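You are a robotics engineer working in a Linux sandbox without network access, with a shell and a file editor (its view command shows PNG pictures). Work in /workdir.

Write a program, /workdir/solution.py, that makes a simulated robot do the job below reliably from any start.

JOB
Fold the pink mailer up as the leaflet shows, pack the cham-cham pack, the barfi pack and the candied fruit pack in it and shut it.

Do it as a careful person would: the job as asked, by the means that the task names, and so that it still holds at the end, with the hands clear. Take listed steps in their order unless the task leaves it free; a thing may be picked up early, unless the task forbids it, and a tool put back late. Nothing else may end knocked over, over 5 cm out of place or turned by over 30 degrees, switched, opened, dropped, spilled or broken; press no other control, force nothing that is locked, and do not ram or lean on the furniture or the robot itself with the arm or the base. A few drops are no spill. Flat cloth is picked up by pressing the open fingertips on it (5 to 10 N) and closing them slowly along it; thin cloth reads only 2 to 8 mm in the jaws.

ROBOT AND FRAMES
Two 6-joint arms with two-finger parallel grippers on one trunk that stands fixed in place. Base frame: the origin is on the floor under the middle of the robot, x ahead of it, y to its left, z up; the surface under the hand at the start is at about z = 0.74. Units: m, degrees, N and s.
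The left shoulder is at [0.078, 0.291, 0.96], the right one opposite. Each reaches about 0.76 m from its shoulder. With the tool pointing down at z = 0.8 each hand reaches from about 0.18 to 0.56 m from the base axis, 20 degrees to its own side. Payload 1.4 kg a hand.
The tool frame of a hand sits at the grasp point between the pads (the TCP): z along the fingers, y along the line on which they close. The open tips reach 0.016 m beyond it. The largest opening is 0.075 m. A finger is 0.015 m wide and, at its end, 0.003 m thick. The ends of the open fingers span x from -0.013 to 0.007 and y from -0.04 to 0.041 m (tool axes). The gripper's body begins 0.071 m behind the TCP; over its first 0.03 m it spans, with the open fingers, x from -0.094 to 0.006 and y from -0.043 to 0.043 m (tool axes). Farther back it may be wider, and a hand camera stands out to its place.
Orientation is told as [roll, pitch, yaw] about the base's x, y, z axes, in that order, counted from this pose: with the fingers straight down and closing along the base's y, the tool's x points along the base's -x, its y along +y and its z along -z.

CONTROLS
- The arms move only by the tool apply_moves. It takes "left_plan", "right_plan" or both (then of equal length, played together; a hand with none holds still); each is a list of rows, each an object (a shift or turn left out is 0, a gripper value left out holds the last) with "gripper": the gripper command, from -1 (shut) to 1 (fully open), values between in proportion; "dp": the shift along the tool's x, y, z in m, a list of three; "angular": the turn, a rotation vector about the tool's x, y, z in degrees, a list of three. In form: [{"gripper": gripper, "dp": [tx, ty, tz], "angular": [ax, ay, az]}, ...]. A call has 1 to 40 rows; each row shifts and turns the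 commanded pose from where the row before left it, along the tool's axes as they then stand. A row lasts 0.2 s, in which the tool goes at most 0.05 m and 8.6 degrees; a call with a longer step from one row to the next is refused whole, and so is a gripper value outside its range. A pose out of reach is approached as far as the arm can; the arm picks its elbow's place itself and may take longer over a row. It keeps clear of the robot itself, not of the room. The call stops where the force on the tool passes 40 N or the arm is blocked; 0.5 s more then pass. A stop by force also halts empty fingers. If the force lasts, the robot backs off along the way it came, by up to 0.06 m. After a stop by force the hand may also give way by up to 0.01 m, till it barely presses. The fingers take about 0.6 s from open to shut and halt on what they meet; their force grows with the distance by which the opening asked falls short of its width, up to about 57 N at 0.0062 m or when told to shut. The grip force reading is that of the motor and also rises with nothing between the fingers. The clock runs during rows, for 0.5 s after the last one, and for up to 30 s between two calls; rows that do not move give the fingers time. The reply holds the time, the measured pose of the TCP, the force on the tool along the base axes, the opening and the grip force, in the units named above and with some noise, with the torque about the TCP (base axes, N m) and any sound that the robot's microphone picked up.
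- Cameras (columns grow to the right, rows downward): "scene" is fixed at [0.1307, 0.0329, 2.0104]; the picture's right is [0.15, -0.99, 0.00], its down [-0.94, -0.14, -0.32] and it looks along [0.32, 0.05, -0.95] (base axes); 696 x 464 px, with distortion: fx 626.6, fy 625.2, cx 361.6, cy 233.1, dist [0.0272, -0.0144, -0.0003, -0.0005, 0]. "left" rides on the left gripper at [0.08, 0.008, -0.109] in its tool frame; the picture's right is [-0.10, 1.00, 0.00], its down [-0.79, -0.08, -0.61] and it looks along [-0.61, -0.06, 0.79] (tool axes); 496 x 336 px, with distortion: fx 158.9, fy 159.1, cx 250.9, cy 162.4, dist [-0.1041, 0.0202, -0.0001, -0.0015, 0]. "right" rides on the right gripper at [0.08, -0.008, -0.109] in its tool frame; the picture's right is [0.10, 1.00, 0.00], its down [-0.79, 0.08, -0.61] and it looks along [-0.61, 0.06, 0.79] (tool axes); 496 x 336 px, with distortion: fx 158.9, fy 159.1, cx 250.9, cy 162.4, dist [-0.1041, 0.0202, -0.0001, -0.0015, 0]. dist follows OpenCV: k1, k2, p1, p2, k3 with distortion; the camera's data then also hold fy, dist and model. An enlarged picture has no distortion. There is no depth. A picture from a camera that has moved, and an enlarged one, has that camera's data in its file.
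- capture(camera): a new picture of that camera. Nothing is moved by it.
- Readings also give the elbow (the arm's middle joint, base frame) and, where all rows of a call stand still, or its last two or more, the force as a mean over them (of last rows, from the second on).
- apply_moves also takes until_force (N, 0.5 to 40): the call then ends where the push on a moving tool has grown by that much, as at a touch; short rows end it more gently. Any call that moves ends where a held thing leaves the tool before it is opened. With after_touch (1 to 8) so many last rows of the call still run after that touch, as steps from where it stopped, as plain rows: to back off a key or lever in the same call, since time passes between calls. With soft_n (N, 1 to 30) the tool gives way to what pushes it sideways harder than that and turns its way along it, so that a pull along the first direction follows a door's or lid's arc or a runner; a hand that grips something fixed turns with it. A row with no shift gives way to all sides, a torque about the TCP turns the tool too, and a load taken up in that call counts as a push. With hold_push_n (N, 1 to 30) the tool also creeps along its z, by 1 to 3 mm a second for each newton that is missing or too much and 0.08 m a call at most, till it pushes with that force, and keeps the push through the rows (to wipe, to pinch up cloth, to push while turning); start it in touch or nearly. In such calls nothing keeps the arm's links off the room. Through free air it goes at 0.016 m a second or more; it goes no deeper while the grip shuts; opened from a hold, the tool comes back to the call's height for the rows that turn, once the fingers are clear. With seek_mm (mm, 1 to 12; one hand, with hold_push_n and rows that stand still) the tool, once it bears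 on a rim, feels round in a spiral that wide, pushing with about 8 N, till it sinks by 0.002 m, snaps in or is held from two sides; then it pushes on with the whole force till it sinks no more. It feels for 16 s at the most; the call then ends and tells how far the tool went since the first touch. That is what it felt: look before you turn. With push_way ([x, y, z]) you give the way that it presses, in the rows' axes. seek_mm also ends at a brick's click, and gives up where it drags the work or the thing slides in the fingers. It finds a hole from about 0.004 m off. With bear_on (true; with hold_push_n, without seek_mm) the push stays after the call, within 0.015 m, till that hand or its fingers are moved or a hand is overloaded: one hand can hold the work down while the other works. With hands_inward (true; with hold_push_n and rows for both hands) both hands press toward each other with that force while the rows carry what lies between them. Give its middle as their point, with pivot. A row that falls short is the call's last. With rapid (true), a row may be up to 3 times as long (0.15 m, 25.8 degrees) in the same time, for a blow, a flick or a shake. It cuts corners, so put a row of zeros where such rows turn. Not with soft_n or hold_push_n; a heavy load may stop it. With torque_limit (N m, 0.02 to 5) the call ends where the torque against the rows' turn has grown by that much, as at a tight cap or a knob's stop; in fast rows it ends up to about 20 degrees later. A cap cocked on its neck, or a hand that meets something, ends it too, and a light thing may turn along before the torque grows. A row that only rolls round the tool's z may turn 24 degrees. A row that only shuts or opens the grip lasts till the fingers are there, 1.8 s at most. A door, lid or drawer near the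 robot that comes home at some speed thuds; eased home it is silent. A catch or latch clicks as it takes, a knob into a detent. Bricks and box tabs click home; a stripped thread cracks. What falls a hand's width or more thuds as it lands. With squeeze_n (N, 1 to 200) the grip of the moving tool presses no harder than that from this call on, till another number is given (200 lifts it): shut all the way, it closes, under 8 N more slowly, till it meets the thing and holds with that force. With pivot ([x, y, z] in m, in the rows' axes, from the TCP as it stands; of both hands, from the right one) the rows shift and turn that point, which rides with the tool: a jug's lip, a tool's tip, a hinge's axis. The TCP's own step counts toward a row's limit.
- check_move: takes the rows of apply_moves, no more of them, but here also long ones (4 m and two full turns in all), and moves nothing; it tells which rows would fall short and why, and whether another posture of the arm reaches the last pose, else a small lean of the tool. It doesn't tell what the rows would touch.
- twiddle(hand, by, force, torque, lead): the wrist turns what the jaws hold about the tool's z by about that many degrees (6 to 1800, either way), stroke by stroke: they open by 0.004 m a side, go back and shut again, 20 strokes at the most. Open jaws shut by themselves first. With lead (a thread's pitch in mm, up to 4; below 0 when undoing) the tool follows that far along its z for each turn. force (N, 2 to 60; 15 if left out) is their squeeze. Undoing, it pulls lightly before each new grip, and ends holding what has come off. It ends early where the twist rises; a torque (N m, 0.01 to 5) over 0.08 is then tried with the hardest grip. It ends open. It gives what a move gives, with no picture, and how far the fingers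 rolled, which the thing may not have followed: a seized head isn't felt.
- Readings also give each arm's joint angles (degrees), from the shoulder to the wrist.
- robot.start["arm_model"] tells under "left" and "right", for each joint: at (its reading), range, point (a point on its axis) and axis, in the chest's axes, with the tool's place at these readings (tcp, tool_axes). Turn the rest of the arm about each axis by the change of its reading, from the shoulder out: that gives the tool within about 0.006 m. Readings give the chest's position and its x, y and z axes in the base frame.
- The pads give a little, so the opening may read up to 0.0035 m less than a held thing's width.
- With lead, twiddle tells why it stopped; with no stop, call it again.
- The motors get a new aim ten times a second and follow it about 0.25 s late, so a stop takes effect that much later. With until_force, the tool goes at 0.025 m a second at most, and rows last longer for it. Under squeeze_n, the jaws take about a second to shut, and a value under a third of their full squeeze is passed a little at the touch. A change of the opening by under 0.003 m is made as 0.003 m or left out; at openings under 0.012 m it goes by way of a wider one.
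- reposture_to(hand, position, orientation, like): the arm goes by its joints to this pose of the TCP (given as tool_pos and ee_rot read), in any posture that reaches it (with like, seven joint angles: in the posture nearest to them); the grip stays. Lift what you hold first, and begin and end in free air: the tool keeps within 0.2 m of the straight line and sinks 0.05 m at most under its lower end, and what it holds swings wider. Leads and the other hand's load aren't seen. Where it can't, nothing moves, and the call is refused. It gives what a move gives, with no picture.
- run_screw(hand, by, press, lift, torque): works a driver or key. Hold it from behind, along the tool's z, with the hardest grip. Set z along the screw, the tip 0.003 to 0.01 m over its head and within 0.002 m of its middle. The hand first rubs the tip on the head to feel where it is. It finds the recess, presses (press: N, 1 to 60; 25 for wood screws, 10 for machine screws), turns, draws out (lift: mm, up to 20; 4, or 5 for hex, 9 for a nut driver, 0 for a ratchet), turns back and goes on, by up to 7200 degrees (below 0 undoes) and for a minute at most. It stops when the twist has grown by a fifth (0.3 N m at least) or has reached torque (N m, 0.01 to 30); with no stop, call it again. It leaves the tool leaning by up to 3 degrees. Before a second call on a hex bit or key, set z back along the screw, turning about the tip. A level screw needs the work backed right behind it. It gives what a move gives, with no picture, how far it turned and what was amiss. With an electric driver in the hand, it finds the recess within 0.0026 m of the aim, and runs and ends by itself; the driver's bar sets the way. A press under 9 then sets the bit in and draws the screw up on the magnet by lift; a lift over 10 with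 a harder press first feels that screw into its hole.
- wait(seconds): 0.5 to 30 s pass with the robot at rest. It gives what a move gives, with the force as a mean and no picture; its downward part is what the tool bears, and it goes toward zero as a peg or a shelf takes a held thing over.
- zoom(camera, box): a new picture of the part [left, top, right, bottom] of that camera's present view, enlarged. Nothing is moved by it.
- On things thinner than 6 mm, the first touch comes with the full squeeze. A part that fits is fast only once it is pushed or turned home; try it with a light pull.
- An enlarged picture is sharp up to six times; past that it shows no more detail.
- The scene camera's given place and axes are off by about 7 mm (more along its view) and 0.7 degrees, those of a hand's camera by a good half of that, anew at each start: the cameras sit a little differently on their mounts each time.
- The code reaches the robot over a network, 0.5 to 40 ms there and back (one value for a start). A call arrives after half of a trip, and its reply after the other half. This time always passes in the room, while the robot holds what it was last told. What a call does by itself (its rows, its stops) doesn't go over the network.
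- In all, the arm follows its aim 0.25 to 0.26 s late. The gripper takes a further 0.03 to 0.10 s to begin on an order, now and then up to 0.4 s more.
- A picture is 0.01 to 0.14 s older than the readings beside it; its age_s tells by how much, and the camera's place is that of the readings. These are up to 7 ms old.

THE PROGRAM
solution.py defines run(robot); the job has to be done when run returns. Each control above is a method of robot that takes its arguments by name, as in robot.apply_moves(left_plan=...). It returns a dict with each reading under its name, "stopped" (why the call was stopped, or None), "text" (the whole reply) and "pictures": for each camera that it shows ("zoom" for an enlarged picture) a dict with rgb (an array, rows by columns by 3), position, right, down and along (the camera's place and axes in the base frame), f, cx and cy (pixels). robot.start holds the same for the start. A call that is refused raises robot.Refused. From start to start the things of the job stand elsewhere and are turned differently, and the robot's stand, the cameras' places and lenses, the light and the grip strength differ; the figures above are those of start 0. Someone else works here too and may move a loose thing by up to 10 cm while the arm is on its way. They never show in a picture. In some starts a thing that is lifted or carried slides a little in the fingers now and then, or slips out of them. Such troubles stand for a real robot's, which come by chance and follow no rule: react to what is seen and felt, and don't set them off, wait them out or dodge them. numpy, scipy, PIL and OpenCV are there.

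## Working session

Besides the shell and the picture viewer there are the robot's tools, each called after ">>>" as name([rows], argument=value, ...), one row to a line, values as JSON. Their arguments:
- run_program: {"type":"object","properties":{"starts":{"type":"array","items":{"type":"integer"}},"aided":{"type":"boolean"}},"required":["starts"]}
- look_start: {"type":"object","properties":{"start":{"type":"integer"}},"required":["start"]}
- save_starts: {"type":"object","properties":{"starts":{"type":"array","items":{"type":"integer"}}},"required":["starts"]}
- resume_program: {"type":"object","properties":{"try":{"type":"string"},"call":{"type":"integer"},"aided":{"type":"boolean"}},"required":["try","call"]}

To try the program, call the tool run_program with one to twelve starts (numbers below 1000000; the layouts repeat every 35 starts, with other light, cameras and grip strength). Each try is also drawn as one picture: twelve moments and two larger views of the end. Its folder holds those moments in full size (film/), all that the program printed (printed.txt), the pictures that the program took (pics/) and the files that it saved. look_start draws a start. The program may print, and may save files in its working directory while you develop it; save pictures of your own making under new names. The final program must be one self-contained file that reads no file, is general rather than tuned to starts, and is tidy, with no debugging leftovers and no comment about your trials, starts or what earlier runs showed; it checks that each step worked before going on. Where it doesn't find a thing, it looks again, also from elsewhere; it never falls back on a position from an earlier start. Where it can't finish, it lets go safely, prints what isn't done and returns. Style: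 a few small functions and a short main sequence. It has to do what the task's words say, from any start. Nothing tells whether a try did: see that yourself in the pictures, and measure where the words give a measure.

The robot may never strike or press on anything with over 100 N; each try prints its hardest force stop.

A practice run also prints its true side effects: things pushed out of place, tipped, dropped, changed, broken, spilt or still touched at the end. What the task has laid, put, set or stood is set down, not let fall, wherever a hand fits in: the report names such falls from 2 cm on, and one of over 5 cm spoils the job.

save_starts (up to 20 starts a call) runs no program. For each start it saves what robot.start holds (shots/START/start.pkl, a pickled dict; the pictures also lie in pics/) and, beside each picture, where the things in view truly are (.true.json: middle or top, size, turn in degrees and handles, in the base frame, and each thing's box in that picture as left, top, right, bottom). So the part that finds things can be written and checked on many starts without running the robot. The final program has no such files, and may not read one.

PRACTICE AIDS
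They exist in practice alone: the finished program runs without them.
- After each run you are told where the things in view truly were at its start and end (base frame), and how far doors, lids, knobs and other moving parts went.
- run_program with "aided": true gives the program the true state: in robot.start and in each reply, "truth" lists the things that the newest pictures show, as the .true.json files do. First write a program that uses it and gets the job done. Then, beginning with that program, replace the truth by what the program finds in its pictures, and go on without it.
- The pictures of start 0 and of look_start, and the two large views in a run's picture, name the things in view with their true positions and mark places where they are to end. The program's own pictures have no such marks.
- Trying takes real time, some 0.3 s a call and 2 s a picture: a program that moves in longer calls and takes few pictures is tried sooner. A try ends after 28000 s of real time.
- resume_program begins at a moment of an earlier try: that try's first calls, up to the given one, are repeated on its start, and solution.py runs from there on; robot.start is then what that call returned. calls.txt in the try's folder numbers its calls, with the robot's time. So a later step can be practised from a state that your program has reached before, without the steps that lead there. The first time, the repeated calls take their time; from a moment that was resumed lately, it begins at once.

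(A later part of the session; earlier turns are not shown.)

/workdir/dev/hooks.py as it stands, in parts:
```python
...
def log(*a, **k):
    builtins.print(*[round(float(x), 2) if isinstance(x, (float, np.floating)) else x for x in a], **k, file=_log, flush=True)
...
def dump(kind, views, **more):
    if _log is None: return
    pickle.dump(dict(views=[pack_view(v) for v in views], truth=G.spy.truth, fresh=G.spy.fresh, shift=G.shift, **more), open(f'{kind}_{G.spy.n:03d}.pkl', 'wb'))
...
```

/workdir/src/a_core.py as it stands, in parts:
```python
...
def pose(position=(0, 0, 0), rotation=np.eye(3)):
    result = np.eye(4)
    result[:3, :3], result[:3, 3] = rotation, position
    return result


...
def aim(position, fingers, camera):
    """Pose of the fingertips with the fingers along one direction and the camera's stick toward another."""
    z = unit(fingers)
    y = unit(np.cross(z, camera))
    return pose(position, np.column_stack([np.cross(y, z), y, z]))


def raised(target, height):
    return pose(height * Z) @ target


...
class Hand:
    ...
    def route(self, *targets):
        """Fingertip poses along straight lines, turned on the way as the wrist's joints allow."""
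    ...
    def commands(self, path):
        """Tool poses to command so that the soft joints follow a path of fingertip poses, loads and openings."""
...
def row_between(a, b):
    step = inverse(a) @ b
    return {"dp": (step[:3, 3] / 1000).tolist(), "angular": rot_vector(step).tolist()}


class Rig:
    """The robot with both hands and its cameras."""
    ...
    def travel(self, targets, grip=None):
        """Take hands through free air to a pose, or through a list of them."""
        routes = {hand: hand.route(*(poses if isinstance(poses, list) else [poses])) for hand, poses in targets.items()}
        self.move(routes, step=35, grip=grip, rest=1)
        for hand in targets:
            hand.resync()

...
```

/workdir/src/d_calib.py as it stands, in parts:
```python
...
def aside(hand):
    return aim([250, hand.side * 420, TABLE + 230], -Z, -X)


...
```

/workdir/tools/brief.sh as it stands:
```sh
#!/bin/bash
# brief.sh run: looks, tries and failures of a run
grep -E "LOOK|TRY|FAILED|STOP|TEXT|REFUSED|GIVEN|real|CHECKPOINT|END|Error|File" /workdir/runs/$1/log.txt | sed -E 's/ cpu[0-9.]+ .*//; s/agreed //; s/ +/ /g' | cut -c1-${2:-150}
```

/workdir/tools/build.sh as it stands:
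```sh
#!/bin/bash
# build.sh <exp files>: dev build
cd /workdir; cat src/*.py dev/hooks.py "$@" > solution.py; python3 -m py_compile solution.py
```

```bash
cd /workdir; awk '/CHECKPOINT fold_right_side/{f=1} f' runs/065_start31/log.txt | cut -c1-220; echo; echo ---- 34; awk '/CHECKPOINT fold_right_side/{f=1} /CHECKPOINT fold_left_side/{f=0} f' runs/065_start34/log.txt | cut -c1-220
```

```text
CHECKPOINT fold_right_side call 190 t 449.2 cpu35
TRY raise_back
#191 t454 raise_back:1381 l[-84 74 70] e[1 -3 0] r0 w36.0 | [409 45 y-86] F85 rfe92 rbe94 lfe92 lbe98 lw1
#192 t456 take_card:937 l[-84 74 29] e[2 -3 -1] r0 w36.0 | [409 45 y-86] F85 rfe92 rbe94 lfe92 lbe98 lw1
#193 t457 take_card:938 l[-84 74 29] e[1 -3 -1] r0 w2.0 | [409 45 y-86] F85 rfe92 rbe94 lfe92 lbe91 lw1
#194 t460 raise_back:1384 l[-85 48 38] e[0 -3 0] r1 w2.0 | [409 45 y-86] F85 B45 rfe92 rbe94 lfe92 lbe90 lw1
#195 t465 raise_back:1387 r[83 44 92] e[-2 1 1] r0 w36.0 | [408 45 y-86] F85 B45 rfe92 rbe94 rw1 lfe92 lbe90 lw1
#196 t466 take_card:937 r[84 50 46] e[-1 0 0] r0 w36.0 | [408 45 y-86] F85 B45 rfe92 rbe94 rw1 lfe92 lbe90 lw1
#197 t468 take_card:938 r[87 49 43] e[2 -1 -3] r1 w2.0 | [408 45 y-86] F85 B45 rfe92 rbe90 rw1 lfe92 lbe90 lw1
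#198 t469 raise_back:1390 l[-86 48 38] e[-1 -4 0] r1 w36.0 r[87 48 42] e[3 -1 -4] r1 w2.0 | [408 45 y-86] F85 B45 rfe92 rbe90 rw1 lfe92 lbe90 lw1
#199 t470 raise_back:1391 l[-82 25 70] e[2 1 3] r1 w36.0 | [408 45 y-86] F85 B45 rfe92 rbe90 rw1 lfe92 lbe90 lw1
#200 t472 raise_back:1392 l[-189 -2 119] e[1 3 4] r1 w36.0 | [408 45 y-86] F85 B45 rfe92 rbe90 rw1 lfe92 lbe90 lw1
#201 t475 raise_back:1394 r[74 20 28] e[9 -2 -3] r1 w2.0 | [383 66 y-72] F85 B90 rfe92 rbe110 rw1 lfe92 lbe90 lw1
#202 t476 raise_back:1397 l[-121 60 63] e[-6 12 4] r5 w35.7 | [380 46 y-67] F85 B90 rfe92 rbe118 rw1 lfe92 lbe90 lw-31
#203 t478 take_card:937 l[-116 83 41] e[-7 28 23] r9 w35.2 | [390 51 y-75] F84 B90 rfe92 rbe111 rw1 lfe92 lbe90 lw-57
#204 t479 take_card:938 l[-109 64 25] e[-2 9 7] r3 w0.0 | [390 53 y-75] F84 B90 rfe92 rbe110 rw1 lfe91 lbe90 lw-41
FAILED raise_back Failed the card is not in the jaws
#205 t480 release:902 l[-105 47 25] e[-2 0 1] r1 w20.0 | [396 65 y-80] F84 B90 rfe82 rbe104 rw1 lfe91 lbe92 lw-30
#206 t482 release:903 l[-99 19 116] e[4 -2 2] r1 w20.0 | [394 69 y-80] F84 B90 L-7 rfe80 rbe103 rw1 lfe91 lbe97 lw-30
#207 t484 release:902 r[78 31 27] e[4 2 0] r1 w22.0 | [385 66 y-81] F84 B45 L-7 rfe75 rbe94 rw1 lfe91 lbe97 lw-30
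#208 t486 release:903 r[65 -2 115] e[-3 -1 3] r0 w22.0 | [384 66 y-81] F84 B45 L-7 rfe75 rbe94 rw1 lfe91 lbe97 lw-30
#209 t488 look:870 l[-233 22 188] e[2 -1 -2] r1 w0.0 r[190 -39 190] e[0 3 0] r0 w0.0 | [384 66 y-81] F84 B45 L-7 rfe75 rbe94 rw1 lfe91 lbe97 lw-30
LOOK #211 agreed 0.95 [385 66 y-82] moved [ 20.  -21.    8.5] err [-0.1  1.3 -0.1] B38/45 cpu0.3  cham[ 534. -184.  752.]y115 barf[347. 404. 750.]y11 cand[686. -53. 750.]y56
TRY raise_back
#212 t492 raise_back:1387 r[81 55 75] e[-6 5 -11] r1 w36.0 | [384 66 y-81] F84 B45 L-6 rfe75 rbe94 rw1 lfe91 lbe97 lw-30
#213 t494 take_card:937 r[86 52 43] e[1 -4 -3] r1 w36.0 | [384 66 y-81] F84 B45 L-6 rfe75 rbe94 rw1 lfe91 lbe97 lw-30
#214 t495 take_card:938 r[84 51 42] e[0 -5 -4] r1 w2.0 | [384 65 y-81] F84 B45 L-6 rfe75 rbe90 rw1 lfe91 lbe97 lw-30
#215 t497 raise_back:1392 l[-164 31 117] e[3 1 2] r0 w0.0 | [386 66 y-81] F84 B45 L-6 rfe75 rbe90 rw1 lfe91 lbe97 lw-30
#216 t499 raise_back:1394 r[71 27 38] e[8 -2 7] r2 w2.2 | [388 70 y-84] t2 F84 B93 L-6 rfe72 rbe97 rw1 ro1 lfe91 lbe97 lw-30
#217 t501 raise_back:1397 l[-93 -6 59] e[1 -4 0] r1 w36.0 | [389 79 y-83] t2 F84 B93 L-6 rfe72 rbe98 rw1 ro1 lfe91 lbe97 lw-30 lo1
#218 t502 take_card:937 l[-89 31 18] e[1 -4 0] r1 w36.0 | [389 79 y-83] t2 F84 B93 L-6 rfe72 rbe98 rw1 ro1 lfe91 lbe97 lw-30 lo1
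#219 t504 take_card:938 l[-89 29 16] e[-2 -3 -2] r1 w2.0 | [390 82 y-84] t2 F84 B93 L-6 rfe70 rbe97 rw1 ro1 lfe91 lbe84 lw-30
#220 t505 raise_back:1399 r[79 20 30] e[4 -6 -1] r1 w25.0 | [390 82 y-84] t2 F84 B93 L-6 rfe65 rbe97 rw1 ro1 lfe91 lbe84 lw-30
#221 t507 raise_back:1400 r[71 -14 65] e[0 -1 3] r0 w25.0 | [390 82 y-84] t2 F84 B93 L-6 rfe74 rbe94 rw1 ro1 lfe91 lbe84 lw-30
#222 t510 look:870 r[207 -42 193] e[0 0 3] r0 w0.0 | [390 82 y-84] t2 F84 B93 L-13 rfe74 rbe94 rw1 ro1 lfe91 lbe84 lw-30
LOOK #223 agreed 0.95 [392 81 y-85] moved [  6.2 -11.5   5.1] err [ 1.6  1.7 -0.5] B86/93 cpu0.3  cham[ 534. -184.  752.]y115 barf[347. 404. 750.]y11 cand[686. -53. 750.]y56
#224 t512 roll_side:1427 r[219 -13 90] e[3 -3 2] r1 w0.0 | [390 82 y-84] t2 F84 B93 L-13 rfe74 rbe94 rw1 ro1 lfe91 lbe84 lw-30
#225 t514 roll_side:1428 l[-90 30 18] e[0 -2 0] r1 w2.0 r[230 -8 37] e[2 -1 -1] r1 w0.0 | [389 82 y-85] t8 F84 B92 L-13 rfe74 rbe94 rw1 ro1 lfe91 lbe84 lw-30 lo8
#226 t515 roll_side:1429 r[202 -9 11] e[1 -2 -1] r1 w0.0 | [389 82 y-85] t8 F84 B92 L-13 rfe74 rbe94 rw1 ro1 lfe91 lbe84 lw-30 lo8
#227 t516 roll_side:1430 l[-88 29 13] e[-3 -9 -5] r2 w2.0 r[197 -8 23] e[-8 0 5] r2 w0.0 | [385 84 y-84] t1 F84 B93 L-13 rfe74 rbe94 rw1 ro13 rt8 ri7 lfe91 lbe83 lw-30
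#228 t520 roll_side:1431 r[90 -4 106] e[-2 1 2] r1 w0.0 | [385 84 y-84] F84 B93 L-13 rfe89 rbe94 ro86 rt7 ri6 lfe91 lbe84 lw-30
#229 t524 roll_side:1432 r[65 -4 62] e[-9 1 6] r2 w59.2 | [385 84 y-84] F82 B93 L-13 rfe89 rbe94 rw-3 ro89 rt42 ri52 lfe91 lbe83 lw-30
#230 t528 roll_side:1434 r[88 -3 17] e[4 1 1] r1 w24.3 | [384 81 y-84] F82 B92 L-13 rfe90 rbe91 rw-3 ro90 rt50 ri122 lfe91 lbe83 lw-30
#231 t528 roll_side:1436 r[84 -3 22] e[-3 2 0] r1 w24.3 | [384 81 y-84] F82 B92 L-13 rfe90 rbe91 rw-3 ro90 rt43 ri121 lfe91 lbe83 lw-30
#232 t530 roll_side:1437 r[86 -4 22] e[1 0 0] r1 w8.3 | [384 80 y-84] F82 B92 L-13 rfe90 rbe90 rw-3 ro90 rt56 ri124 lfe91 lbe83 lw-30
#233 t531 stroke_down:1447 r[84 -3 25] e[-2 2 3] r1 w18.2 | [384 80 y-83] F82 B92 L-13 rfe90 rbe90 rw-3 ro90 rt48 ri119 lfe91 lbe83 lw-30
#234 t532 stroke_down:1448 r[83 -4 26] e[-3 2 2] r1 w18.2 | [385 80 y-83] F82 B92 L-13 rfe90 rbe90 rw-3 ro90 rt47 ri119 lfe91 lbe83 lw-30
#235 t535 stroke_down:1449 r[87 -3 26] e[1 1 1] r0 w8.3 | [384 80 y-84] F82 B92 L-13 rfe90 rbe90 rw-3 ro90 rt56 ri123 lfe91 lbe83 lw-30
#236 t538 stroke_down:1450 r[87 -3 24] e[1 1 17] r1 w8.3 | [384 80 y-84] F82 B92 L-13 rfe90 rbe90 rw-3 ro90 rt58 ri122 lfe91 lbe83 lw-30
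#237 t540 stroke_down:1447 r[85 -1 14] e[-1 3 6] r1 w18.2 | [384 80 y-84] F82 B92 L-13 rfe90 rbe90 rw-3 ro90 rt52 ri119 lfe91 lbe83 lw-30
#238 t541 stroke_down:1448 r[83 -1 28] e[-2 5 3] r1 w18.5 | [385 79 y-83] F82 B92 L-13 rfe90 rbe90 rw-3 ro90 rt48 ri118 lfe91 lbe82 lw-30
#239 t543 stroke_down:1449 r[86 -2 27] e[1 3 3] r0 w11.0 | [385 79 y-83] F82 B92 L-13 rfe90 rbe90 rw-3 ro90 rt54 ri122 lfe91 lbe83 lw-30
#240 t546 stroke_down:1450 r[87 -6 8] e[2 -1 0] r1 w9.0 | [385 79 y-83] F82 B92 L-13 rfe90 rbe90 rw-3 ro90 rt59 ri121 lfe91 lbe83 lw-30
#241 t547 stroke_down:1447 r[88 -6 8] e[3 -1 1] r1 w18.0 | [385 79 y-83] F82 B92 L-13 rfe90 rbe90 rw-3 ro90 rt56 ri119 lfe91 lbe83 lw-30
#242 t548 stroke_down:1448 r[82 -6 25] e[-1 3 0] r0 w18.0 | [387 78 y-82] F82 B92 L-13 rfe90 rbe90 rw-3 ro90 rt50 ri118 lfe91 lbe82 lw-30
#243 t550 stroke_down:1449 r[86 -5 24] e[2 3 0] r1 w10.5 | [386 79 y-83] F82 B92 L-13 rfe90 rbe90 rw-3 ro90 rt55 ri122 lfe91 lbe82 lw-30
#244 t554 stroke_down:1450 r[86 -8 8] e[3 -1 1] r1 w8.8 | [386 78 y-83] F82 B92 L-13 rfe90 rbe90 rw-3 ro90 rt60 ri120 lfe91 lbe82 lw-30
#245 t555 stroke_down:1447 r[90 -9 8] e[6 -1 1] r1 w17.7 | [386 79 y-83] F82 B92 L-13 rfe90 rbe90 rw-3 ro90 rt60 ri120 lfe91 lbe82 lw-29
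#246 t556 stroke_down:1448 r[83 -9 26] e[1 2 2] r0 w18.0 | [388 77 y-81] F82 B92 L-13 rfe90 rbe90 rw-3 ro90 rt51 ri117 lfe91 lbe81 lw-29
#247 t558 stroke_down:1449 r[86 -10 27] e[2 1 3] r1 w9.5 | [388 78 y-82] F82 B92 L-13 rfe90 rbe90 rw-3 ro90 rt57 ri121 lfe91 lbe81 lw-29
#248 t562 stroke_down:1450 r[87 -8 16] e[4 3 8] r1 w9.2 | [388 78 y-82] F82 B92 L-13 rfe90 rbe90 rw-3 ro90 rt60 ri119 lfe91 lbe81 lw-29
#249 t563 roll_side:1441 r[84 -8 12] e[1 2 5] r1 w22.2 | [388 78 y-82] F82 B92 L-13 rfe89 rbe90 rw-3 ro90 rt54 ri115 lfe91 lbe81 lw-29
#250 t565 roll_side:1442 r[87 -34 71] e[0 1 4] r0 w22.2 | [380 80 y-87] F82 B92 L-13 rfe89 rbe90 rw-3 ro68 rt35 ri74 lfe91 lbe86 lw-29
#251 t566 fold_right_side:1482 l[-87 35 16] e[3 -3 -2] r1 w30.0 | [380 80 y-87] F82 B54 L-13 rfe89 rbe90 rw-3 ro68 rt34 ri74 lfe91 lbe86 lw-29
#252 t568 fold_right_side:1483 l[-90 0 89] e[2 -2 0] r1 w30.0 | [380 81 y-87] F82 B54 L-13 rfe89 rbe89 rw-3 ro67 rt34 ri74 lfe91 lbe86 lw-29
#253 t571 look:870 l[-219 -8 189] e[0 2 -1] r1 w0.0 r[208 -38 192] e[-2 -2 2] r1 w0.0 | [380 81 y-87] F82 B54 L-13 rfe89 rbe89 rw-3 ro52 rt34 ri72 lfe91 lbe86 lw-29
LOOK #255 agreed 0.95 [382 80 y-86] moved [ -0.  -10.5  -1.5] err [1.1 1.3 0.2] B42/54 ro48/52 cpu0.6  cham[ 534. -184.  752.]y115 barf[347. 404. 750.]y11 cand[686. -53. 750.]y56
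GIVEN UP 255 the right side has come undone | run:1808 > fold_right_side:1487
#256 t572 release:902 l[-219 -6 189] e[0 2 0] r0 w20.0 | [380 81 y-87] F82 B54 L-13 rfe89 rbe89 rw-3 ro52 rt34 ri72 lfe91 lbe86 lw-29
#257 t574 release:903 l[-220 -14 229] e[0 1 1] r0 w20.0 | [380 81 y-87] F82 B54 L-13 rfe89 rbe86 rw-1 ro52 rt34 ri72 lfe91 lbe86 lw-29
#258 t575 release:902 r[207 -40 195] e[-2 -2 2] r0 w20.0 | [380 81 y-87] F82 B54 L-13 rfe89 rbe86 rw-1 ro52 rt34 ri72 lfe91 lbe86 lw-29
#259 t577 release:903 r[208 -48 233] e[-1 -1 1] r1 w20.0 | [380 81 y-87] F82 B54 L-13 rfe89 rbe86 rw-1 ro52 rt34 ri72 lfe91 lbe86 lw-29
real 745.15 cpu 37.96

---- 34
CHECKPOINT fold_right_side call 146 t 328.3 cpu14
TRY raise_back
#147 t334 raise_back:1381 l[-86 75 69] e[0 -2 -1] r0 w36.1 | [411 1 y-88] F85 rfe92 rbe97 lfe91 lbe98 lw1
#148 t335 take_card:937 l[-85 76 30] e[0 -2 0] r0 w36.1 | [411 1 y-88] F85 rfe92 rbe97 lfe91 lbe98 lw1
#149 t336 take_card:938 l[-85 74 27] e[0 -3 -2] r0 w2.2 | [411 2 y-88] F85 rfe92 rbe97 lfe91 lbe90 lw1
#150 t339 raise_back:1384 l[-85 49 36] e[-1 -4 -3] r1 w2.2 | [408 3 y-88] F84 B44 rfe92 rbe97 lfe91 lbe91 lw1
#151 t344 raise_back:1387 r[85 45 91] e[0 -1 0] r0 w36.1 | [407 3 y-88] F84 B44 rfe92 rbe97 rw1 lfe91 lbe91 lw1
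#152 t345 take_card:937 r[84 52 46] e[-1 0 0] r0 w36.1 | [407 3 y-88] F84 B44 rfe92 rbe97 rw1 lfe91 lbe91 lw1
#153 t347 take_card:938 r[88 51 46] e[1 0 0] r0 w2.2 | [407 4 y-88] F84 B44 rfe92 rbe90 rw1 lfe91 lbe91 lw1
#154 t348 raise_back:1390 l[-83 52 38] e[-1 -3 0] r1 w36.1 r[88 51 46] e[1 0 0] r0 w2.2 | [407 4 y-88] F84 B44 rfe92 rbe90 rw1 lfe91 lbe91 lw1
#155 t350 raise_back:1391 l[-80 27 70] e[3 1 3] r1 w36.1 | [407 4 y-88] F84 B44 rfe92 rbe90 rw1 lfe91 lbe91 lw1
#156 t351 raise_back:1392 l[-133 -10 119] e[3 2 4] r1 w36.1 | [407 4 y-88] F84 B44 rfe92 rbe90 rw1 lfe91 lbe91 lw1
#157 t354 raise_back:1394 r[85 17 32] e[-3 1 1] r1 w2.2 | [407 3 y-90] F84 B90 rfe92 rbe91 rw1 lfe91 lbe91 lw1
#158 t355 raise_back:1397 l[-85 -31 59] e[0 -4 0] r1 w36.1 | [407 3 y-90] F84 B90 rfe92 rbe91 rw1 lfe91 lbe91 lw1
#159 t357 take_card:937 l[-87 7 16] e[-2 -3 -2] r1 w36.1 | [407 3 y-90] F84 B90 rfe92 rbe91 rw1 lfe91 lbe91 lw1
#160 t358 take_card:938 l[-87 7 16] e[-2 -3 -2] r1 w2.2 | [407 3 y-90] F84 B90 rfe92 rbe91 rw1 lfe89 lbe89 lw1
#161 t360 raise_back:1399 r[90 14 27] e[1 -2 -5] r1 w25.1 | [407 3 y-90] F84 B90 rfe92 rbe91 rw1 lfe89 lbe90 lw1
#162 t362 raise_back:1400 r[85 -24 63] e[-2 1 1] r0 w25.1 | [408 2 y-90] F84 B90 rfe92 rbe91 rw1 lfe89 lbe90 lw1
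#163 t364 look:870 r[213 -36 188] e[0 2 -2] r0 w0.0 | [408 2 y-90] F84 B90 rfe92 rbe91 rw1 lfe89 lbe90 lw1
LOOK #164 agreed 0.97 [409 -0 y-90] moved [3.2 3.2 0. ] err [ 2.2  1.2 -0.2] B90/90 cpu0.2  cham[ 361. -307.  752.]y-166 barf[475. 264. 750.]y-45 cand[ 530. -326.  750.]y36
#165 t366 roll_side:1427 r[217 -9 88] e[1 0 0] r0 w0.0 | [408 2 y-90] F84 B90 rfe92 rbe91 rw1 lfe89 lbe90 lw1
#166 t368 roll_side:1428 l[-88 6 17] e[-1 -3 0] r1 w2.2 r[231 -9 38] e[1 -1 0] r0 w0.0 | [407 3 y-90] t7 F84 B90 rfe92 rbe91 rw1 lfe89 lbe90 lw1 lo6 lt1
#167 t370 roll_side:1429 r[202 -8 13] e[0 -1 1] r0 w0.0 | [407 3 y-90] t7 F84 B90 rfe92 rbe91 rw1 lfe89 lbe90 lw1 lo6 lt1
#168 t370 roll_side:1430 l[-85 4 15] e[-2 -6 -3] r1 w2.2 r[199 -7 22] e[-8 -1 5] r2 w0.0 | [406 5 y-90] F84 B90 rfe92 rbe91 rw1 ro12 rt7 ri6 lfe90 lbe90 lw1 lo1 lt1
#169 t374 roll_side:1431 r[90 -7 107] e[-3 0 3] r1 w0.0 | [406 5 y-90] F84 B90 rfe92 rbe91 rw1 ro86 rt7 ri6 lfe90 lbe90 lw1 lo1 lt1
#170 t378 roll_side:1432 r[73 -8 55] e[-2 -2 -1] r1 w56.1 | [405 5 y-90] F84 B90 rfe92 rbe92 rw1 ro86 rt91 ri12 lfe90 lbe90 lw1 lo1 lt1
#171 t381 roll_side:1434 r[82 -7 19] e[-4 0 3] r1 w24.2 | [406 2 y-90] F84 B90 rfe89 rbe89 rw1 ro89 rt93 ri69 lfe89 lbe89 lw1 lo1 lt1
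#172 t382 roll_side:1436 r[81 -6 22] e[-7 1 0] r1 w24.2 | [406 2 y-90] F84 B90 rfe89 rbe89 rw1 ro89 rt93 ri69 lfe89 lbe89 lw1 lo1 lt1
#173 t384 roll_side:1437 r[88 -7 23] e[-1 1 1] r1 w8.4 | [406 3 y-90] F84 B90 rfe90 rbe90 rw1 ro90 rt70 ri111 lfe89 lbe90 lw1 lo1 lt1
#174 t385 stroke_down:1447 r[88 -6 23] e[-2 1 1] r1 w18.5 | [406 3 y-90] F84 B90 rfe90 rbe89 rw1 ro89 rt71 ri102 lfe89 lbe90 lw1 lo1 lt1
#175 t386 stroke_down:1448 r[87 -6 25] e[-2 2 1] r1 w18.5 | [406 3 y-90] F84 B90 rfe90 rbe89 rw1 ro89 rt71 ri101 lfe89 lbe90 lw1 lo1 lt1
#176 t389 stroke_down:1449 r[87 -6 25] e[-1 1 1] r0 w9.2 | [406 2 y-90] F84 B90 rfe90 rbe90 rw1 ro90 rt70 ri110 lfe89 lbe90 lw1 lo1 lt1
  TEXT 177 heard: click
#177 t392 stroke_down:1450 r[88 -6 9] e[0 0 1] r0 w9.2 | [405 2 y-90] F84 B90 rfe89 rbe90 rw1 ro90 rt82 ri98 lfe89 lbe90 lw1 lo1 lt1
#178 t393 roll_side:1441 r[91 -5 9] e[2 0 1] r0 w22.2 | [405 2 y-90] F84 B90 rfe89 rbe89 rw1 ro90 rt82 ri97 lfe90 lbe90 lw1 lo1 lt1
#179 t395 roll_side:1442 r[86 -43 70] e[-2 2 2] r0 w22.2 | [406 2 y-90] F84 B90 rfe89 rbe89 rw1 ro90 rt82 ri97 lfe90 lbe90 lw1 lo1 lt1
#180 t396 fold_right_side:1482 l[-87 4 15] e[-1 -5 -3] r1 w30.1 | [406 2 y-90] F88 B90 rfe89 rbe89 rw1 ro90 rt82 ri97 lfe90 lbe90 lw1 lo1 lt1
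#181 t398 fold_right_side:1483 l[-84 -28 90] e[2 -1 1] r0 w30.1 | [406 2 y-90] F88 B90 rfe89 rbe89 rw1 ro90 rt82 ri97 lfe90 lbe90 lw1 lo1 lt1
#182 t401 look:870 l[-214 -34 188] e[-1 -2 -2] r0 w0.0 r[216 -30 190] e[-1 1 0] r0 w0.0 | [406 2 y-90] F88 B90 rfe89 rbe89 rw1 ro90 rt82 ri97 lfe90 lbe90 lw1 lo1 lt1
LOOK #184 agreed 0.95 [406 1 y-90] moved [-1. -3.  0.] err [1.2 0.2 0.2] B90/90 ro95/90 cpu0.4  cham[ 361. -307.  752.]y-166 barf[475. 264. 750.]y-45 cand[ 530. -326.  750.]y36
#185 t406 press_top:1457 r[84 -9 80] e[0 -2 0] r0 w0.0 | [406 2 y-90] F88 B90 rfe89 rbe89 rw1 ro90 rt82 ri97 lfe90 lbe90 lw1 lo1 lt1
#186 t409 press_top:1458 r[82 -10 60] e[-2 -3 -2] r1 w0.0 | [406 2 y-90] F88 B90 rfe89 rbe89 rw1 ro90 rt94 ri86 lfe90 lbe90 lw1 lo1 lt1
#187 t412 press_top:1459 r[82 -6 109] e[-2 1 2] r1 w0.0 | [405 2 y-90] F88 B90 rfe89 rbe89 rw1 ro90 rt94 ri86 lfe90 lbe90 lw1 lo1 lt1
```

```bash
cd /workdir; cat dev/x1.py; tools/brief.sh 065_start7 200 | tail -30; cat tools/dry.py; cat tools/sv.py; cat tools/off.py
```

```text
RESUME, UNTIL = ('063_start9', 'fold_right_side'), 'pack_all'
def tab(tag, s):
    b=tbox(); p=place(inverse(b.frame),b.at([s*212.3,0,1.5],('inner',s)))
    log('TAB',tag,[b.angles[n,s] for n in('outer','top','inner')],f'u{s*p[0]:.2f} z{p[2]:.2f}')
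def hook_tab(rig, hand, high, low):
    s=-hand.side; high=raised(high,4); low=raised(low,-4)
    rig.move({hand: high}, rest=1)
    rig.grip({hand: 0}, rest=4); tab('full',s)
    for n in ((6,10,14) if s>0 else (10,10)):
        rig.move({hand: hand.tips(hand.goal)}, grip={hand: 18}, rest=2); tab('open',s)
        rig.move({hand: high}, rest=1)
        rig.grip({hand: 0}, rest=5, squeeze_n=n); tab(f'shut {n}',s)
        rig.move({hand: [(high, -n * Z), (low, -1.6*n * Z)]}, step=3, rest=1); tab('stroked',s)
        rig.move({hand: low})
    rig.grip({hand: 24}, rest=2, squeeze_n=200); tab('open',s)
    if s<0: probe(rig)
    return True
def probe(rig):
    h=rig.right
    for x,yaw in ((325,-50),(325,-56),(325,-62),(325,-68),(345,-60),(345,-68),(345,-76),(370,-76),(370,-90)):
        f=on_table(x,0,yaw); T=by_pad(lean(f,[18,-119,1.75],1,33,27,X),f[:3,:3]@-Y,26)
        path=h.route(raised(T,100),T); cmds=[h.command]+[c[0] for c in h.commands([(p,np.zeros(6),26) for p in path])]
        r=rig.robot.check_move(right_plan=[row_between(a,b) for a,b in zip(cmds,cmds[1:])])
        log('PROBE',x,yaw,h.chain(h.posture_for(T))[1][3:5].round().tolist(),r['text'][:260].replace('\n',' '))
 TEXT 112 right hand out of reach, approached as far as the arm can: row 1 (row 1: the arm would meet the robot's body; short by 0.015 m and 3.0 degrees)
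 TEXT 113 right hand out of reach, approached as far as the arm can: row 1 (row 1: the arm would meet the robot's body; short by 0.023 m and 4.0 degrees)
 TEXT 114 right hand out of reach, approached as far as the arm can: row 1 (row 1: the arm would meet the robot's body; short by 0.031 m and 6.0 degrees)
FAILED pry_front Failed right hand out of reach, approached as far as the arm can: row 1 (row 1: the arm would meet the robot's body; short by 0.031 m and 6.0 deg
LOOK #121 0.97 [325 -7 y-56] moved [-0.7 0. -0.1] err [-0.6 0.9 0.1] F0/0
TRY pry_front
 TEXT 123 right hand out of reach, approached as far as the arm can: row 9 (row 9: the arm would meet the robot's body; short by 0.005 m and 1.0 degrees)
 TEXT 124 right hand out of reach, approached as far as the arm can: row 1 (row 1: the arm would meet the robot's body; short by 0.013 m and 2.0 degrees)
 TEXT 125 right hand out of reach, approached as far as the arm can: row 1 (row 1: the arm would meet the robot's body; short by 0.021 m and 4.0 degrees)
 TEXT 126 right hand out of reach, approached as far as the arm can: row 1 (row 1: the arm would meet the robot's body; short by 0.028 m and 5.0 degrees)
 TEXT 127 right hand out of reach, approached as far as the arm can: row 1 (row 1: the arm would meet the robot's body; short by 0.035 m and 7.0 degrees)
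FAILED pry_front Failed right hand out of reach, approached as far as the arm can: row 1 (row 1: the arm would meet the robot's body; short by 0.035 m and 7.0 deg
LOOK #134 0.97 [325 -7 y-56] moved [0. 0.5 0. ] err [-0.6 1.4 0.1] F0/0
TRY pry_front
 TEXT 136 right hand out of reach, approached as far as the arm can: row 9 (row 9: the arm would meet the robot's body; short by 0.003 m and 1.0 degrees)
 TEXT 137 right hand out of reach, approached as far as the arm can: row 1 (row 1: the arm would meet the robot's body; short by 0.012 m and 2.0 degrees)
 TEXT 138 right hand out of reach, approached as far as the arm can: row 1 (row 1: the arm would meet the robot's body; short by 0.019 m and 4.0 degrees)
 TEXT 139 right hand out of reach, approached as far as the arm can: row 1 (row 1: the arm would meet the robot's body; short by 0.028 m and 5.0 degrees)
 TEXT 140 right hand out of reach, approached as far as the arm can: row 1 (row 1: the arm would meet the robot's body; short by 0.034 m and 7.0 degrees)
FAILED pry_front Failed right hand out of reach, approached as far as the arm can: row 1 (row 1: the arm would meet the robot's body; short by 0.034 m and 7.0 deg
LOOK #147 0.97 [325 -7 y-56] moved [0. 0.2 0. ] err [-0.6 1.7 0.1] F0/0
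TRY pry_front
 TEXT 149 right hand out of reach, approached as far as the arm can: row 10 (row 10: the arm would meet the robot's body; short by 0.008 m and 1.0 degrees)
 TEXT 150 right hand out of reach, approached as far as the arm can: row 1 (row 1: the arm would meet the robot's body; short by 0.015 m and 3.0 degrees)
 TEXT 151 right hand out of reach, approached as far as the arm can: row 1 (row 1: the arm would meet the robot's body; short by 0.023 m and 4.0 degrees)
 TEXT 152 right hand out of reach, approached as far as the arm can: row 1 (row 1: the arm would meet the robot's body; short by 0.031 m and 6.0 degrees)
FAILED pry_front Failed right hand out of reach, approached as far as the arm can: row 1 (row 1: the arm would meet the robot's body; short by 0.031 m and 6.0 deg
LOOK #159 0.97 [326 -7 y-56] moved [ 0.8 -0.2 0.1] err [0.2 1.4 0.2] F0/0
GIVEN UP 159 the front wall does not stay up | run:1808 > fold_front:1303
real 213.79 cpu 12.22
exec(open('/workdir/tools/sv.py').read())
class DryRobot:
    start={}; Refused=KeyError; n=0; clock=0; truth={}; fresh={}
    def wait(s,**k): pass
STAT={}
def dry_play(rig,rows,**o):
    for steps in zip(*rows.values()):
        for h,s in zip(rows,steps): h.command,h.goal,h.lead,h.load,h.opening=s; h.q=h.goal; h.width=max(2,h.opening)
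        pts={}
        for h in rig.hands:
            P,t=pts[h]=arm_points(h,h.q,h.width); mid=(abs(P[:,1])<260)&(P[:,2]<1000)
            def low(k,v): STAT[h.name[0]+k]=min(STAT.get(h.name[0]+k,1e9),v)
            if mid.any(): low('x',P[mid,0].min())
            low('z',P[(t!='tip')&(t!='finger'),2].min()-TABLE)
            m=np.minimum(h.q-h.range[:,0],h.range[:,1]-h.q)
            for i in range(6):
                if m[i]<10: low(f'j{i+1}',m[i])
        if len(rows)==2 or 1:
            d=cKDTree(pts[rig.left][0]).query(pts[rig.right][0][::3])[0].min(); STAT['hh']=min(STAT.get('hh',1e9),d)
Rig.play=dry_play; Rig.move=_move0
def dry(work,action,*a):
    STAT.clear()
    for h in work.rig.hands: h.goal=h.q=h.posture_for(lookouts(h,work.box)[0]); h.command=h.chain(h.q)[0]; h.opening=h.width=0; h.load=np.zeros(6)
    try: action(work,*a); r='ok  '
    except Failed as e: r='FAIL '+str(e)[4:]+' '
    return r+' '.join(f'{k}{v:.0f}' for k,v in sorted(STAT.items()) if not(k[1]=='x' and v>200 or k[1]=='z' and v>35 or k=='hh' and v>40))
exec(open('/workdir/tools/off.py').read())
S=(0,1,7,9,10,14,15,19,27,28,29,31)
def survey_data(s):
    d=pickle.load(open(f'/workdir/runs/062_start{s}/survey.pkl','rb')); V=[]
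    for l,rgb,f,n,q in d['views']:
        v=View(dict(l,rgb=rgb),n or 'scene',q); v.frame=f; V.append(v)
    d['views']=V; m=d['truth']['pink mailer']
    g={n:balance([v for v in V[:19] if v.name==n],d['B']) for n in('scene','left','right')}
    for v in V: v.gain=g[v.name]
    d['shift']=d['B']@inverse(on_table(m['centre'][0]*1000,m['centre'][1]*1000,m['yaw']))
    d['packs']={n:d['shift']@on_table(t['centre'][0]*1000,t['centre'][1]*1000,t['yaw']) for n,t in d['truth'].items() if 'pack' in n}
    return d
def survey_work(s):
    global calibrate
    d=survey_data(s); n,truth,hs,r,more=pickle.load(open(f'/workdir/runs/062_start{s}/ck_cal.pkl','rb'))
    rig=load_rig(Dummy(),dict(rig=r,hands=hs,n=n,truth=truth,shift=d['shift']))
    calibrate=lambda rig:(d['B'],d['views'][:19])
    return Work(rig),d
# offline: exec sources, load a checkpoint without robot
NOLOG=1
import glob
exec(''.join(open(f).read() for f in sorted(glob.glob('/workdir/src/*.py')))+open('/workdir/dev/hooks.py').read())

class Dummy:
    start={}; Refused=Exception
def offline(path): return load(Dummy(),path)
def _seg(a,b,n): return np.linspace(a,b,n)
def hand_points(w):
    P=[];tag=[]
    def add(p,t): p=np.reshape(p,(-1,3)); P.append(p); tag.extend([t]*len(p))
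    for s in(1,-1):
        for z in np.arange(0,-69,-4.):
            rear=np.interp(-z,[0,50,61,68],[-5.5,-52,-70,-95]); th=np.interp(-z,[0,25,68],[2.5,6.5,24])
            for x in np.linspace(6.3,rear,int((6.3-rear)/8)+2):
                f=1 if x>-15 else 0.5
                add([[x,s*w/2,z],[x,s*(w/2+th*f),z]],'tip' if z>-13 else 'finger')
    g=lambda xs,ys,zs: np.stack(np.meshgrid(xs,ys,zs),-1)
    add(g(_seg(-96,6.5,9),_seg(-w/2-36,w/2+36,8),[-68,-78]),'carriage')
    add(g(_seg(-96,6.5,9),_seg(-42,42,7),[-78,-102]),'body')
    for z in range(-110,-200,-15): add([[-44+29*np.cos(a),29*np.sin(a),z] for a in np.arange(0,6.28,.6)],'motor')
    add(g(_seg(-15,80,9),[0],[-138]),'stick'); add(g([72,102],[-20,20],[-122,-150]),'camera')
    return np.vstack(P),np.array(tag)
def arm_points(h,q,w):
    P,t=hand_points(w); P=place(h.tips(q),P)
    _,pts,ax=h.chain(q+h.offsets); pts=place(h.base,pts); S=[];sph=np.array([[1,0,0],[-1,0,0],[0,1,0],[0,-1,0],[0,0,1],[0,0,-1]])
    for c,r in [(pts[4]+ax[4]*d,32) for d in(-60,-30,0,25)]+[(pts[3],38)]+[(p,32) for p in _seg(pts[3],pts[2],7)]: S.append(c+r*sph)
    S=np.vstack(S); return np.vstack([P,S]),np.r_[t,['wrist']*len(S)]
def panel_gap(box,name,P):
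    l=place(inverse(box.panel(name)),P); o=PANELS[name][3]; a,b=o,np.roll(o,-1,0); d=b-a
    t=np.clip(((l[:,None,:2]-a)*d).sum(-1)/(d*d).sum(-1),0,1); e=np.linalg.norm(l[:,None,:2]-a-t[...,None]*d,axis=-1).min(1)*~inside(o,l)
    return np.hypot(e,np.maximum(abs(l[:,2]-1.5)-1.5,0))
from scipy.spatial import cKDTree
def check(tag,box,items,skip=(),near=8):
    """items: {hand:(pose,w)}"""
    out=f'{tag}:'; A={}
    for h,(T,w) in items.items():
        h.range[2,0]=18
        q,m=h.joints_for(T,h.goal)
        if m>1: q,m=min((h.joints_for(T,s) for s in(h.zero,np.array([0,30,100,0,90,0.]))),key=lambda r:r[1])
        if m<1: h.goal=q
        P,t=A[h]=arm_points(h,q,w); out+=f' {h.name[0]}{q.round().astype(int).tolist()}'+(f' MISS{m:.0f}' if m>1 else '')
        body=t!='tip'; z=P[body,2]-TABLE; i=z.argmin()
        if t[body][i]!='finger' and z[i]<40: out+=f' table:{t[body][i]}{z[i]:.0f}'
        mid=(abs(P[:,1])<260)&(P[:,2]<1000)
        if P[mid,0].min()<190: out+=f' trunk x{P[mid,0].min():.0f}'
        for n in PANELS:
            if n in skip: continue
            d=panel_gap(box,n,P[body]); i=d.argmin()
            if d[i]<near: out+=f' {n}:{t[body][i]}{d[i]:.0f}'
    if len(A)==2:
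        (P,t),(Q,u)=A.values(); d,j=cKDTree(Q).query(P); i=d.argmin(); out+=f' hands {t[i]}/{u[j[i]]} {d[i]:.0f}'
    print(out.replace("'",''))
```

```bash
cd /workdir; tools/brief.sh 065_start1 130 | head -60; grep SITES runs/06[345]*/log.txt
```

```text
CHECKPOINT make_room call 32 t 34.3 cpu6
TRY set_aside cham-cham pack [430 -290 y-175]
TRY set_aside candied fruit pack [520 -245 y103]
TRY set_aside candied fruit pack [520 -245 y105]
CHECKPOINT fold_front call 62 t 91.5 cpu8
LOOK #65 0.97 [419 39 y130] moved [ 0. -1. 0.] err [ 0. -1. 0.2]
TRY drag
LOOK #72 0.98 [443 61 y154] moved [-31. -3.2 -27.2] err [-3.1 -1.5 -0. ]
TRY drag
LOOK #79 0.98 [423 63 y175] moved [-24.8 -1.2 -22.5] err [-3.9 -1.8 0.2]
TRY drag
LOOK #86 0.97 [403 53 y-157] moved [-25.2 10.2 -27. ] err [-2.5 -0.4 -0. ]
TRY drag
LOOK #93 0.98 [391 42 y-133] moved [-17. 11.5 -17.5] err [-2.5 1.8 0. ]
TRY drag
LOOK #100 0.98 [377 29 y-114] moved [-7.7 6. -9.8] err [-0.8 2.8 0.2]
TRY drag
LOOK #107 0.98 [377 8 y-85] moved [ -5.8 9. -10. ] err [0.5 2.7 0.4]
TRY drag
LOOK #114 0.98 [375 2 y-79] moved [-2.5 0.2 -4.2] err [ 0.3 3.2 -0.1]
TRY pry_front
LOOK #123 0.98 [372 2 y-79] moved [ 0. -2.5 0. ] err [0.5 1.7 0.3] F4/9
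TRY pry_front
LOOK #132 0.98 [376 2 y-79] moved [0.2 3.8 0. ] err [ 1. 1.3 -0.1] F10/14
TRY pry_front
LOOK #141 0.98 [378 4 y-79] moved [-1. 2.8 0. ] err [-0.4 2.1 -0.1] F15/21
TRY push_front
LOOK #151 0.98 [378 3 y-79] moved [ 0.5 -0. 0. ] err [ 0.1 2.1 -0.1] F84/84
CHECKPOINT fold_ears call 151 t 306.9 cpu15
TRY pry right (133.5, 74)
LOOK #160 0.98 [377 5 y-78] moved [-1.8 -1. 0.5] err [1.5 1.5 0.1] rbe12/12
TRY push_back_ear 1
LOOK #170 0.98 [378 6 y-79] moved [-0.8 1. -0.1] err [ 0.7 2.5 -0.1] rbe98/95
TRY pry left (-133.5, 74)
LOOK #179 0.98 [378 1 y-79] moved [ 4.5 -0.5 -0.5] err [-0.8 2.2 -0.2] lbe13/14
TRY push_back_ear -1
LOOK #189 0.98 [378 0 y-79] moved [ 1. -0.2 0.1] err [ 0.2 1.9 -0.1] lbe102/98
TRY turn_front_ear 1
LOOK #201 0.98 [381 0 y-78] moved [0.5 2.5 0.8] err [ 0.3 2.5 -0.1] rfe100/93
TRY turn_front_ear -1
LOOK #213 0.98 [383 1 y-79] moved [-0.5 2. -1. ] err [0.3 2.3 0. ] lfe94/92
CHECKPOINT fold_right_side call 213 t 487.1 cpu19
TRY raise_back
LOOK #231 0.98 [388 -2 y-86] moved [ 4.8 -10.5 4.4] err [-0.5 2.2 -0.5] B88/88
 TEXT 244 heard: click
LOOK #251 0.97 [382 -4 y-86] moved [ 1.5 -5.8 0.1] err [ 0.3 0.5 -0.3] B86/88 ro90/90
CHECKPOINT fold_left_side call 254 t 570.5 cpu20
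 TEXT 270 heard: click
LOOK #277 0.97 [384 -6 y-86] moved [1.8 2.2 0. ] err [0.3 4.9 0. ] ro90/90 lo90/90
CHECKPOINT pack_all call 280 t 627.0 cpu21
TRY put_in cham-cham pack
 TEXT 286 right hand out of reach, approached as far as the arm can: row 22 (row 22: the arm would meet the other arm; short by 0.
FAILED put_in Failed right hand out of reach, approached as far as the arm can: row 22 (row 22: the arm would meet the other arm; 
LOOK #294 0.97 [384 -5 y-86] moved [-0.5 0. 0. ] err [-0.2 4.9 0. ]
TRY put_in cham-cham pack
LOOK #310 0.78 [384 -6 y-85] moved [ 0.8 -0.5 0.1] err [0.4 3.4 0.2]
LOOK #313 0.71 [384 -6 y-86] moved [ 0.8 -0.2 0. ] err [0.4 3.7 0.1]
TRY put_in barfi pack
LOOK #325 0.75 [383 -4 y-86] moved [-2. -0.8 -0.5] err [-1.6 2.9 -0.5]
LOOK #328 0.66 [384 -4 y-86] moved [-2. 0. -0.5] err [-1.6 3.7 -0.4]
runs/063_start14/log.txt:SITES edge 240.0 front [410 0 y-65] ear [385 0 y-90] tray [385 0 y-90] turn [451.  19.]
runs/063_start19/log.txt:SITES edge 335.0 front [420 0 y-65] ear [410 0 y-90] tray [405 0 y-90] turn [461.  19.]
runs/063_start34/log.txt:SITES edge 280.0 front [420 0 y-65] ear [385 0 y-90] tray [385 0 y-90] turn [461.  19.]
runs/063_start9/log.txt:SITES edge 175.0 front [375 0 y-65] ear [340 0 y-90] tray [385 0 y-90] turn [386.  19.]
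runs/064_start9/log.txt:SITES edge 175.0 front [375 0 y-65] ear [340 0 y-90] tray [385 0 y-90] turn [386.  19.]
runs/065_start1/log.txt:SITES edge 185.0 front [375 0 y-75] ear [375 0 y-90] tray [405 0 y-90] turn [413.  12.]
runs/065_start19/log.txt:SITES edge 335.0 front [405 0 y-86] ear [405 0 y-90] tray [405 0 y-90] turn [450.   3.]
runs/065_start27/log.txt:SITES edge 330.0 front [405 0 y-86] ear [405 0 y-90] tray [405 0 y-90] turn [450.   3.]
runs/065_start31/log.txt:SITES edge 285.0 front [405 40 y-86] ear [405 40 y-90] tray [405 95 y-90] turn [450.  43.]
runs/065_start34/log.txt:SITES edge 275.0 front [405 0 y-86] ear [405 0 y-90] tray [405 0 y-90] turn [450.   3.]
runs/065_start7/log.txt:SITES edge 190.0 front [325 0 y-56] ear [330 0 y-90] tray [405 0 y-90] turn [357.  25.]
```

```bash
cd /workdir; cat > dev/p1.py <<'EOF'
def run(robot):
    rig = Rig(robot); h = rig.right
    rig.travel({rig.left: aside(rig.left), h: aim([420,-60,900],-Z,-X)})
    out=[]
    for name,fingers,cam in (('vert camin',-Z,-X),('vert camL',-Z,Y),('vert camR',-Z,-Y),('back30 camin',[.58,0,-1],-X),('back30 camR',[.58,0,-1],-Y),('back30 camL',[.58,0,-1],Y),('back45 camR',[1,0,-1],-Y),('back45 camin',[1,0,-1],-X)):
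        for y in (60,0,-60,-120,-180,-240):
            for z in (745,):
                A=aim([440,y,z],fingers,cam)
                try:
                    path=h.route(raised(A,60),A)
                except Failed:
                    log(name,y,z,'no route'); continue
                cmds=[h.command]+[c[0] for c in h.commands([(p,np.zeros(6),26) for p in path])]
                n0=len(cmds)-1
                cmds+=[pose(-k*12*X)@cmds[-1] for k in range(1,31)]
                r=robot.check_move(right_plan=[row_between(a,b) for a,b in zip(cmds,cmds[1:])])
                t=r['text'].replace('\n',' ')
                out.append((name,y,z,n0,cmds,t))
                log(name,y,z,n0,t[:230])
    pickle.dump((out,h.__dict__),open('probe.pkl','wb'))
EOF
tools/build.sh dev/p1.py
```

```text
(no output)
```

>>> run_program(starts=[7])

```text
start 7: the program ran to its end; ended at 6 s after 43 calls; force stops 0; side effects: none; picture: runs/066_start7/film.png
truly, at the start (base frame, m): pink mailer middle [0.303, -0.181, 0.741], turned -62.0 degrees; cham-cham pack middle [0.28, -0.388, 0.752], turned 30.0 degrees; pink mailer inside top [0.307, -0.179, 0.743], turned -62.0 degrees; barfi pack middle [0.349, 0.21, 0.75], turned 77.0 degrees; candied fruit pack middle [0.522, -0.27, 0.75], turned -12.0 degrees; pink mailer left wall top middle [0.232, -0.049, 0.741], turned to -0.0 degrees (shut 90.0, open 0.0); pink mailer left inner wall middle [0.217, -0.021, 0.741], turned to -0.0 degrees (shut 90.0, open 0.0); pink mailer left back ear middle [0.322, -0.049, 0.741], turned to 0.0 degrees (shut 90.0, open 0.0); pink mailer left outer wall middle [0.248, -0.078, 0.741], turned to -0.0 degrees (shut 90.0, open 0.0); brass pillar sleeve middle [0.324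, -0.477, 0.789], turned -90.0 degrees; pink mailer left lid wing middle [0.398, -0.019, 0.741], turned to 0.0 degrees (shut 90.0, open 0.0); steel leg sleeve middle [0.272, -0.477, 0.773], turned -90.0 degrees; pink mailer right front ear middle [0.285, -0.313, 0.741], turned to -0.0 degrees (shut 90.0, open 0.0); pink mailer right inner wall middle [0.389, -0.341, 0.741], turned to -0.0 degrees (shut 90.0, open 0.0); pink mailer right wall top middle [0.374, -0.313, 0.741], turned to -0.0 degrees (shut 90.0, open 0.0); pink mailer left front ear middle [0.183, -0.124, 0.741], turned to -0.0 degrees (shut 90.0, open 0.0)
truly, at the end (base frame, m): pink mailer middle [0.303, -0.181, 0.741], turned -62.0 degrees; cham-cham pack middle [0.28, -0.388, 0.752], turned 30.0 degrees; pink mailer inside top [0.307, -0.179, 0.743], turned -62.0 degrees; barfi pack middle [0.349, 0.21, 0.75], turned 77.0 degrees; candied fruit pack middle [0.522, -0.27, 0.75], turned -12.0 degrees; pink mailer left lid wing middle [0.398, -0.019, 0.741], turned to 0.0 degrees (shut 90.0, open 0.0); pink mailer lid middle [0.444, -0.106, 0.741], turned to -0.0 degrees (shut 90.0, open 0.0); pink mailer tuck flap middle [0.51, -0.07, 0.741], turned to -0.0 degrees (shut 90.0, open 0.0); pink mailer back wall middle [0.374, -0.143, 0.741], turned to -0.0 degrees (shut 90.0, open 0.0); pink mailer left back ear middle [0.322, -0.049, 0.741], turned to 0.0 degrees (shut 90.0, open 0.0); pink mailer right lid wing middle [0.49, -0.192, 0.741], turned to 0.0 degrees (shut 90.0, open 0.0); pink mailer left outer wall middle [0.248, -0.078, 0.741], turned to -0.0 degrees (shut 90.0, open 0.0); pink mailer right back ear middle [0.424, -0.238, 0.741], turned to 0.0 degrees (shut 90.0, open 0.0); pink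 mailer left wall top middle [0.232, -0.049, 0.741], turned to -0.0 degrees (shut 90.0, open 0.0); pink mailer left inner wall middle [0.217, -0.021, 0.741], turned to -0.0 degrees (shut 90.0, open 0.0); pink mailer right outer wall middle [0.359, -0.285, 0.741], turned to -0.0 degrees (shut 90.0, open 0.0)
truly, parts that move: pink mailer left wall top turns from 90 (shut) to 0 (open) degrees: -0 at the start, -0 to -0 on the way, -0 at the end; pink mailer left inner wall turns from 90 (shut) to 0 (open) degrees: -0 at the start, -0 to -0 on the way, -0 at the end; pink mailer left back ear turns from 90 (shut) to 0 (open) degrees: 0 at the start, 0 to 0 on the way, 0 at the end; pink mailer left outer wall turns from 90 (shut) to 0 (open) degrees: -0 at the start, -0 to -0 on the way, -0 at the end; pink mailer left lid wing turns from 90 (shut) to 0 (open) degrees: 0 at the start, 0 to 0 on the way, 0 at the end; pink mailer right front ear turns from 90 (shut) to 0 (open) degrees: -0 at the start, -0 to -0 on the way, -0 at the end; pink mailer right inner wall turns from 90 (shut) to 0 (open) degrees: -0 at the start, -0 to -0 on the way, -0 at the end; pink mailer right wall top turns from 90 (shut) to 0 (open) degrees: -0 at the start, -0 to -0 on the way, -0 at the end
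```

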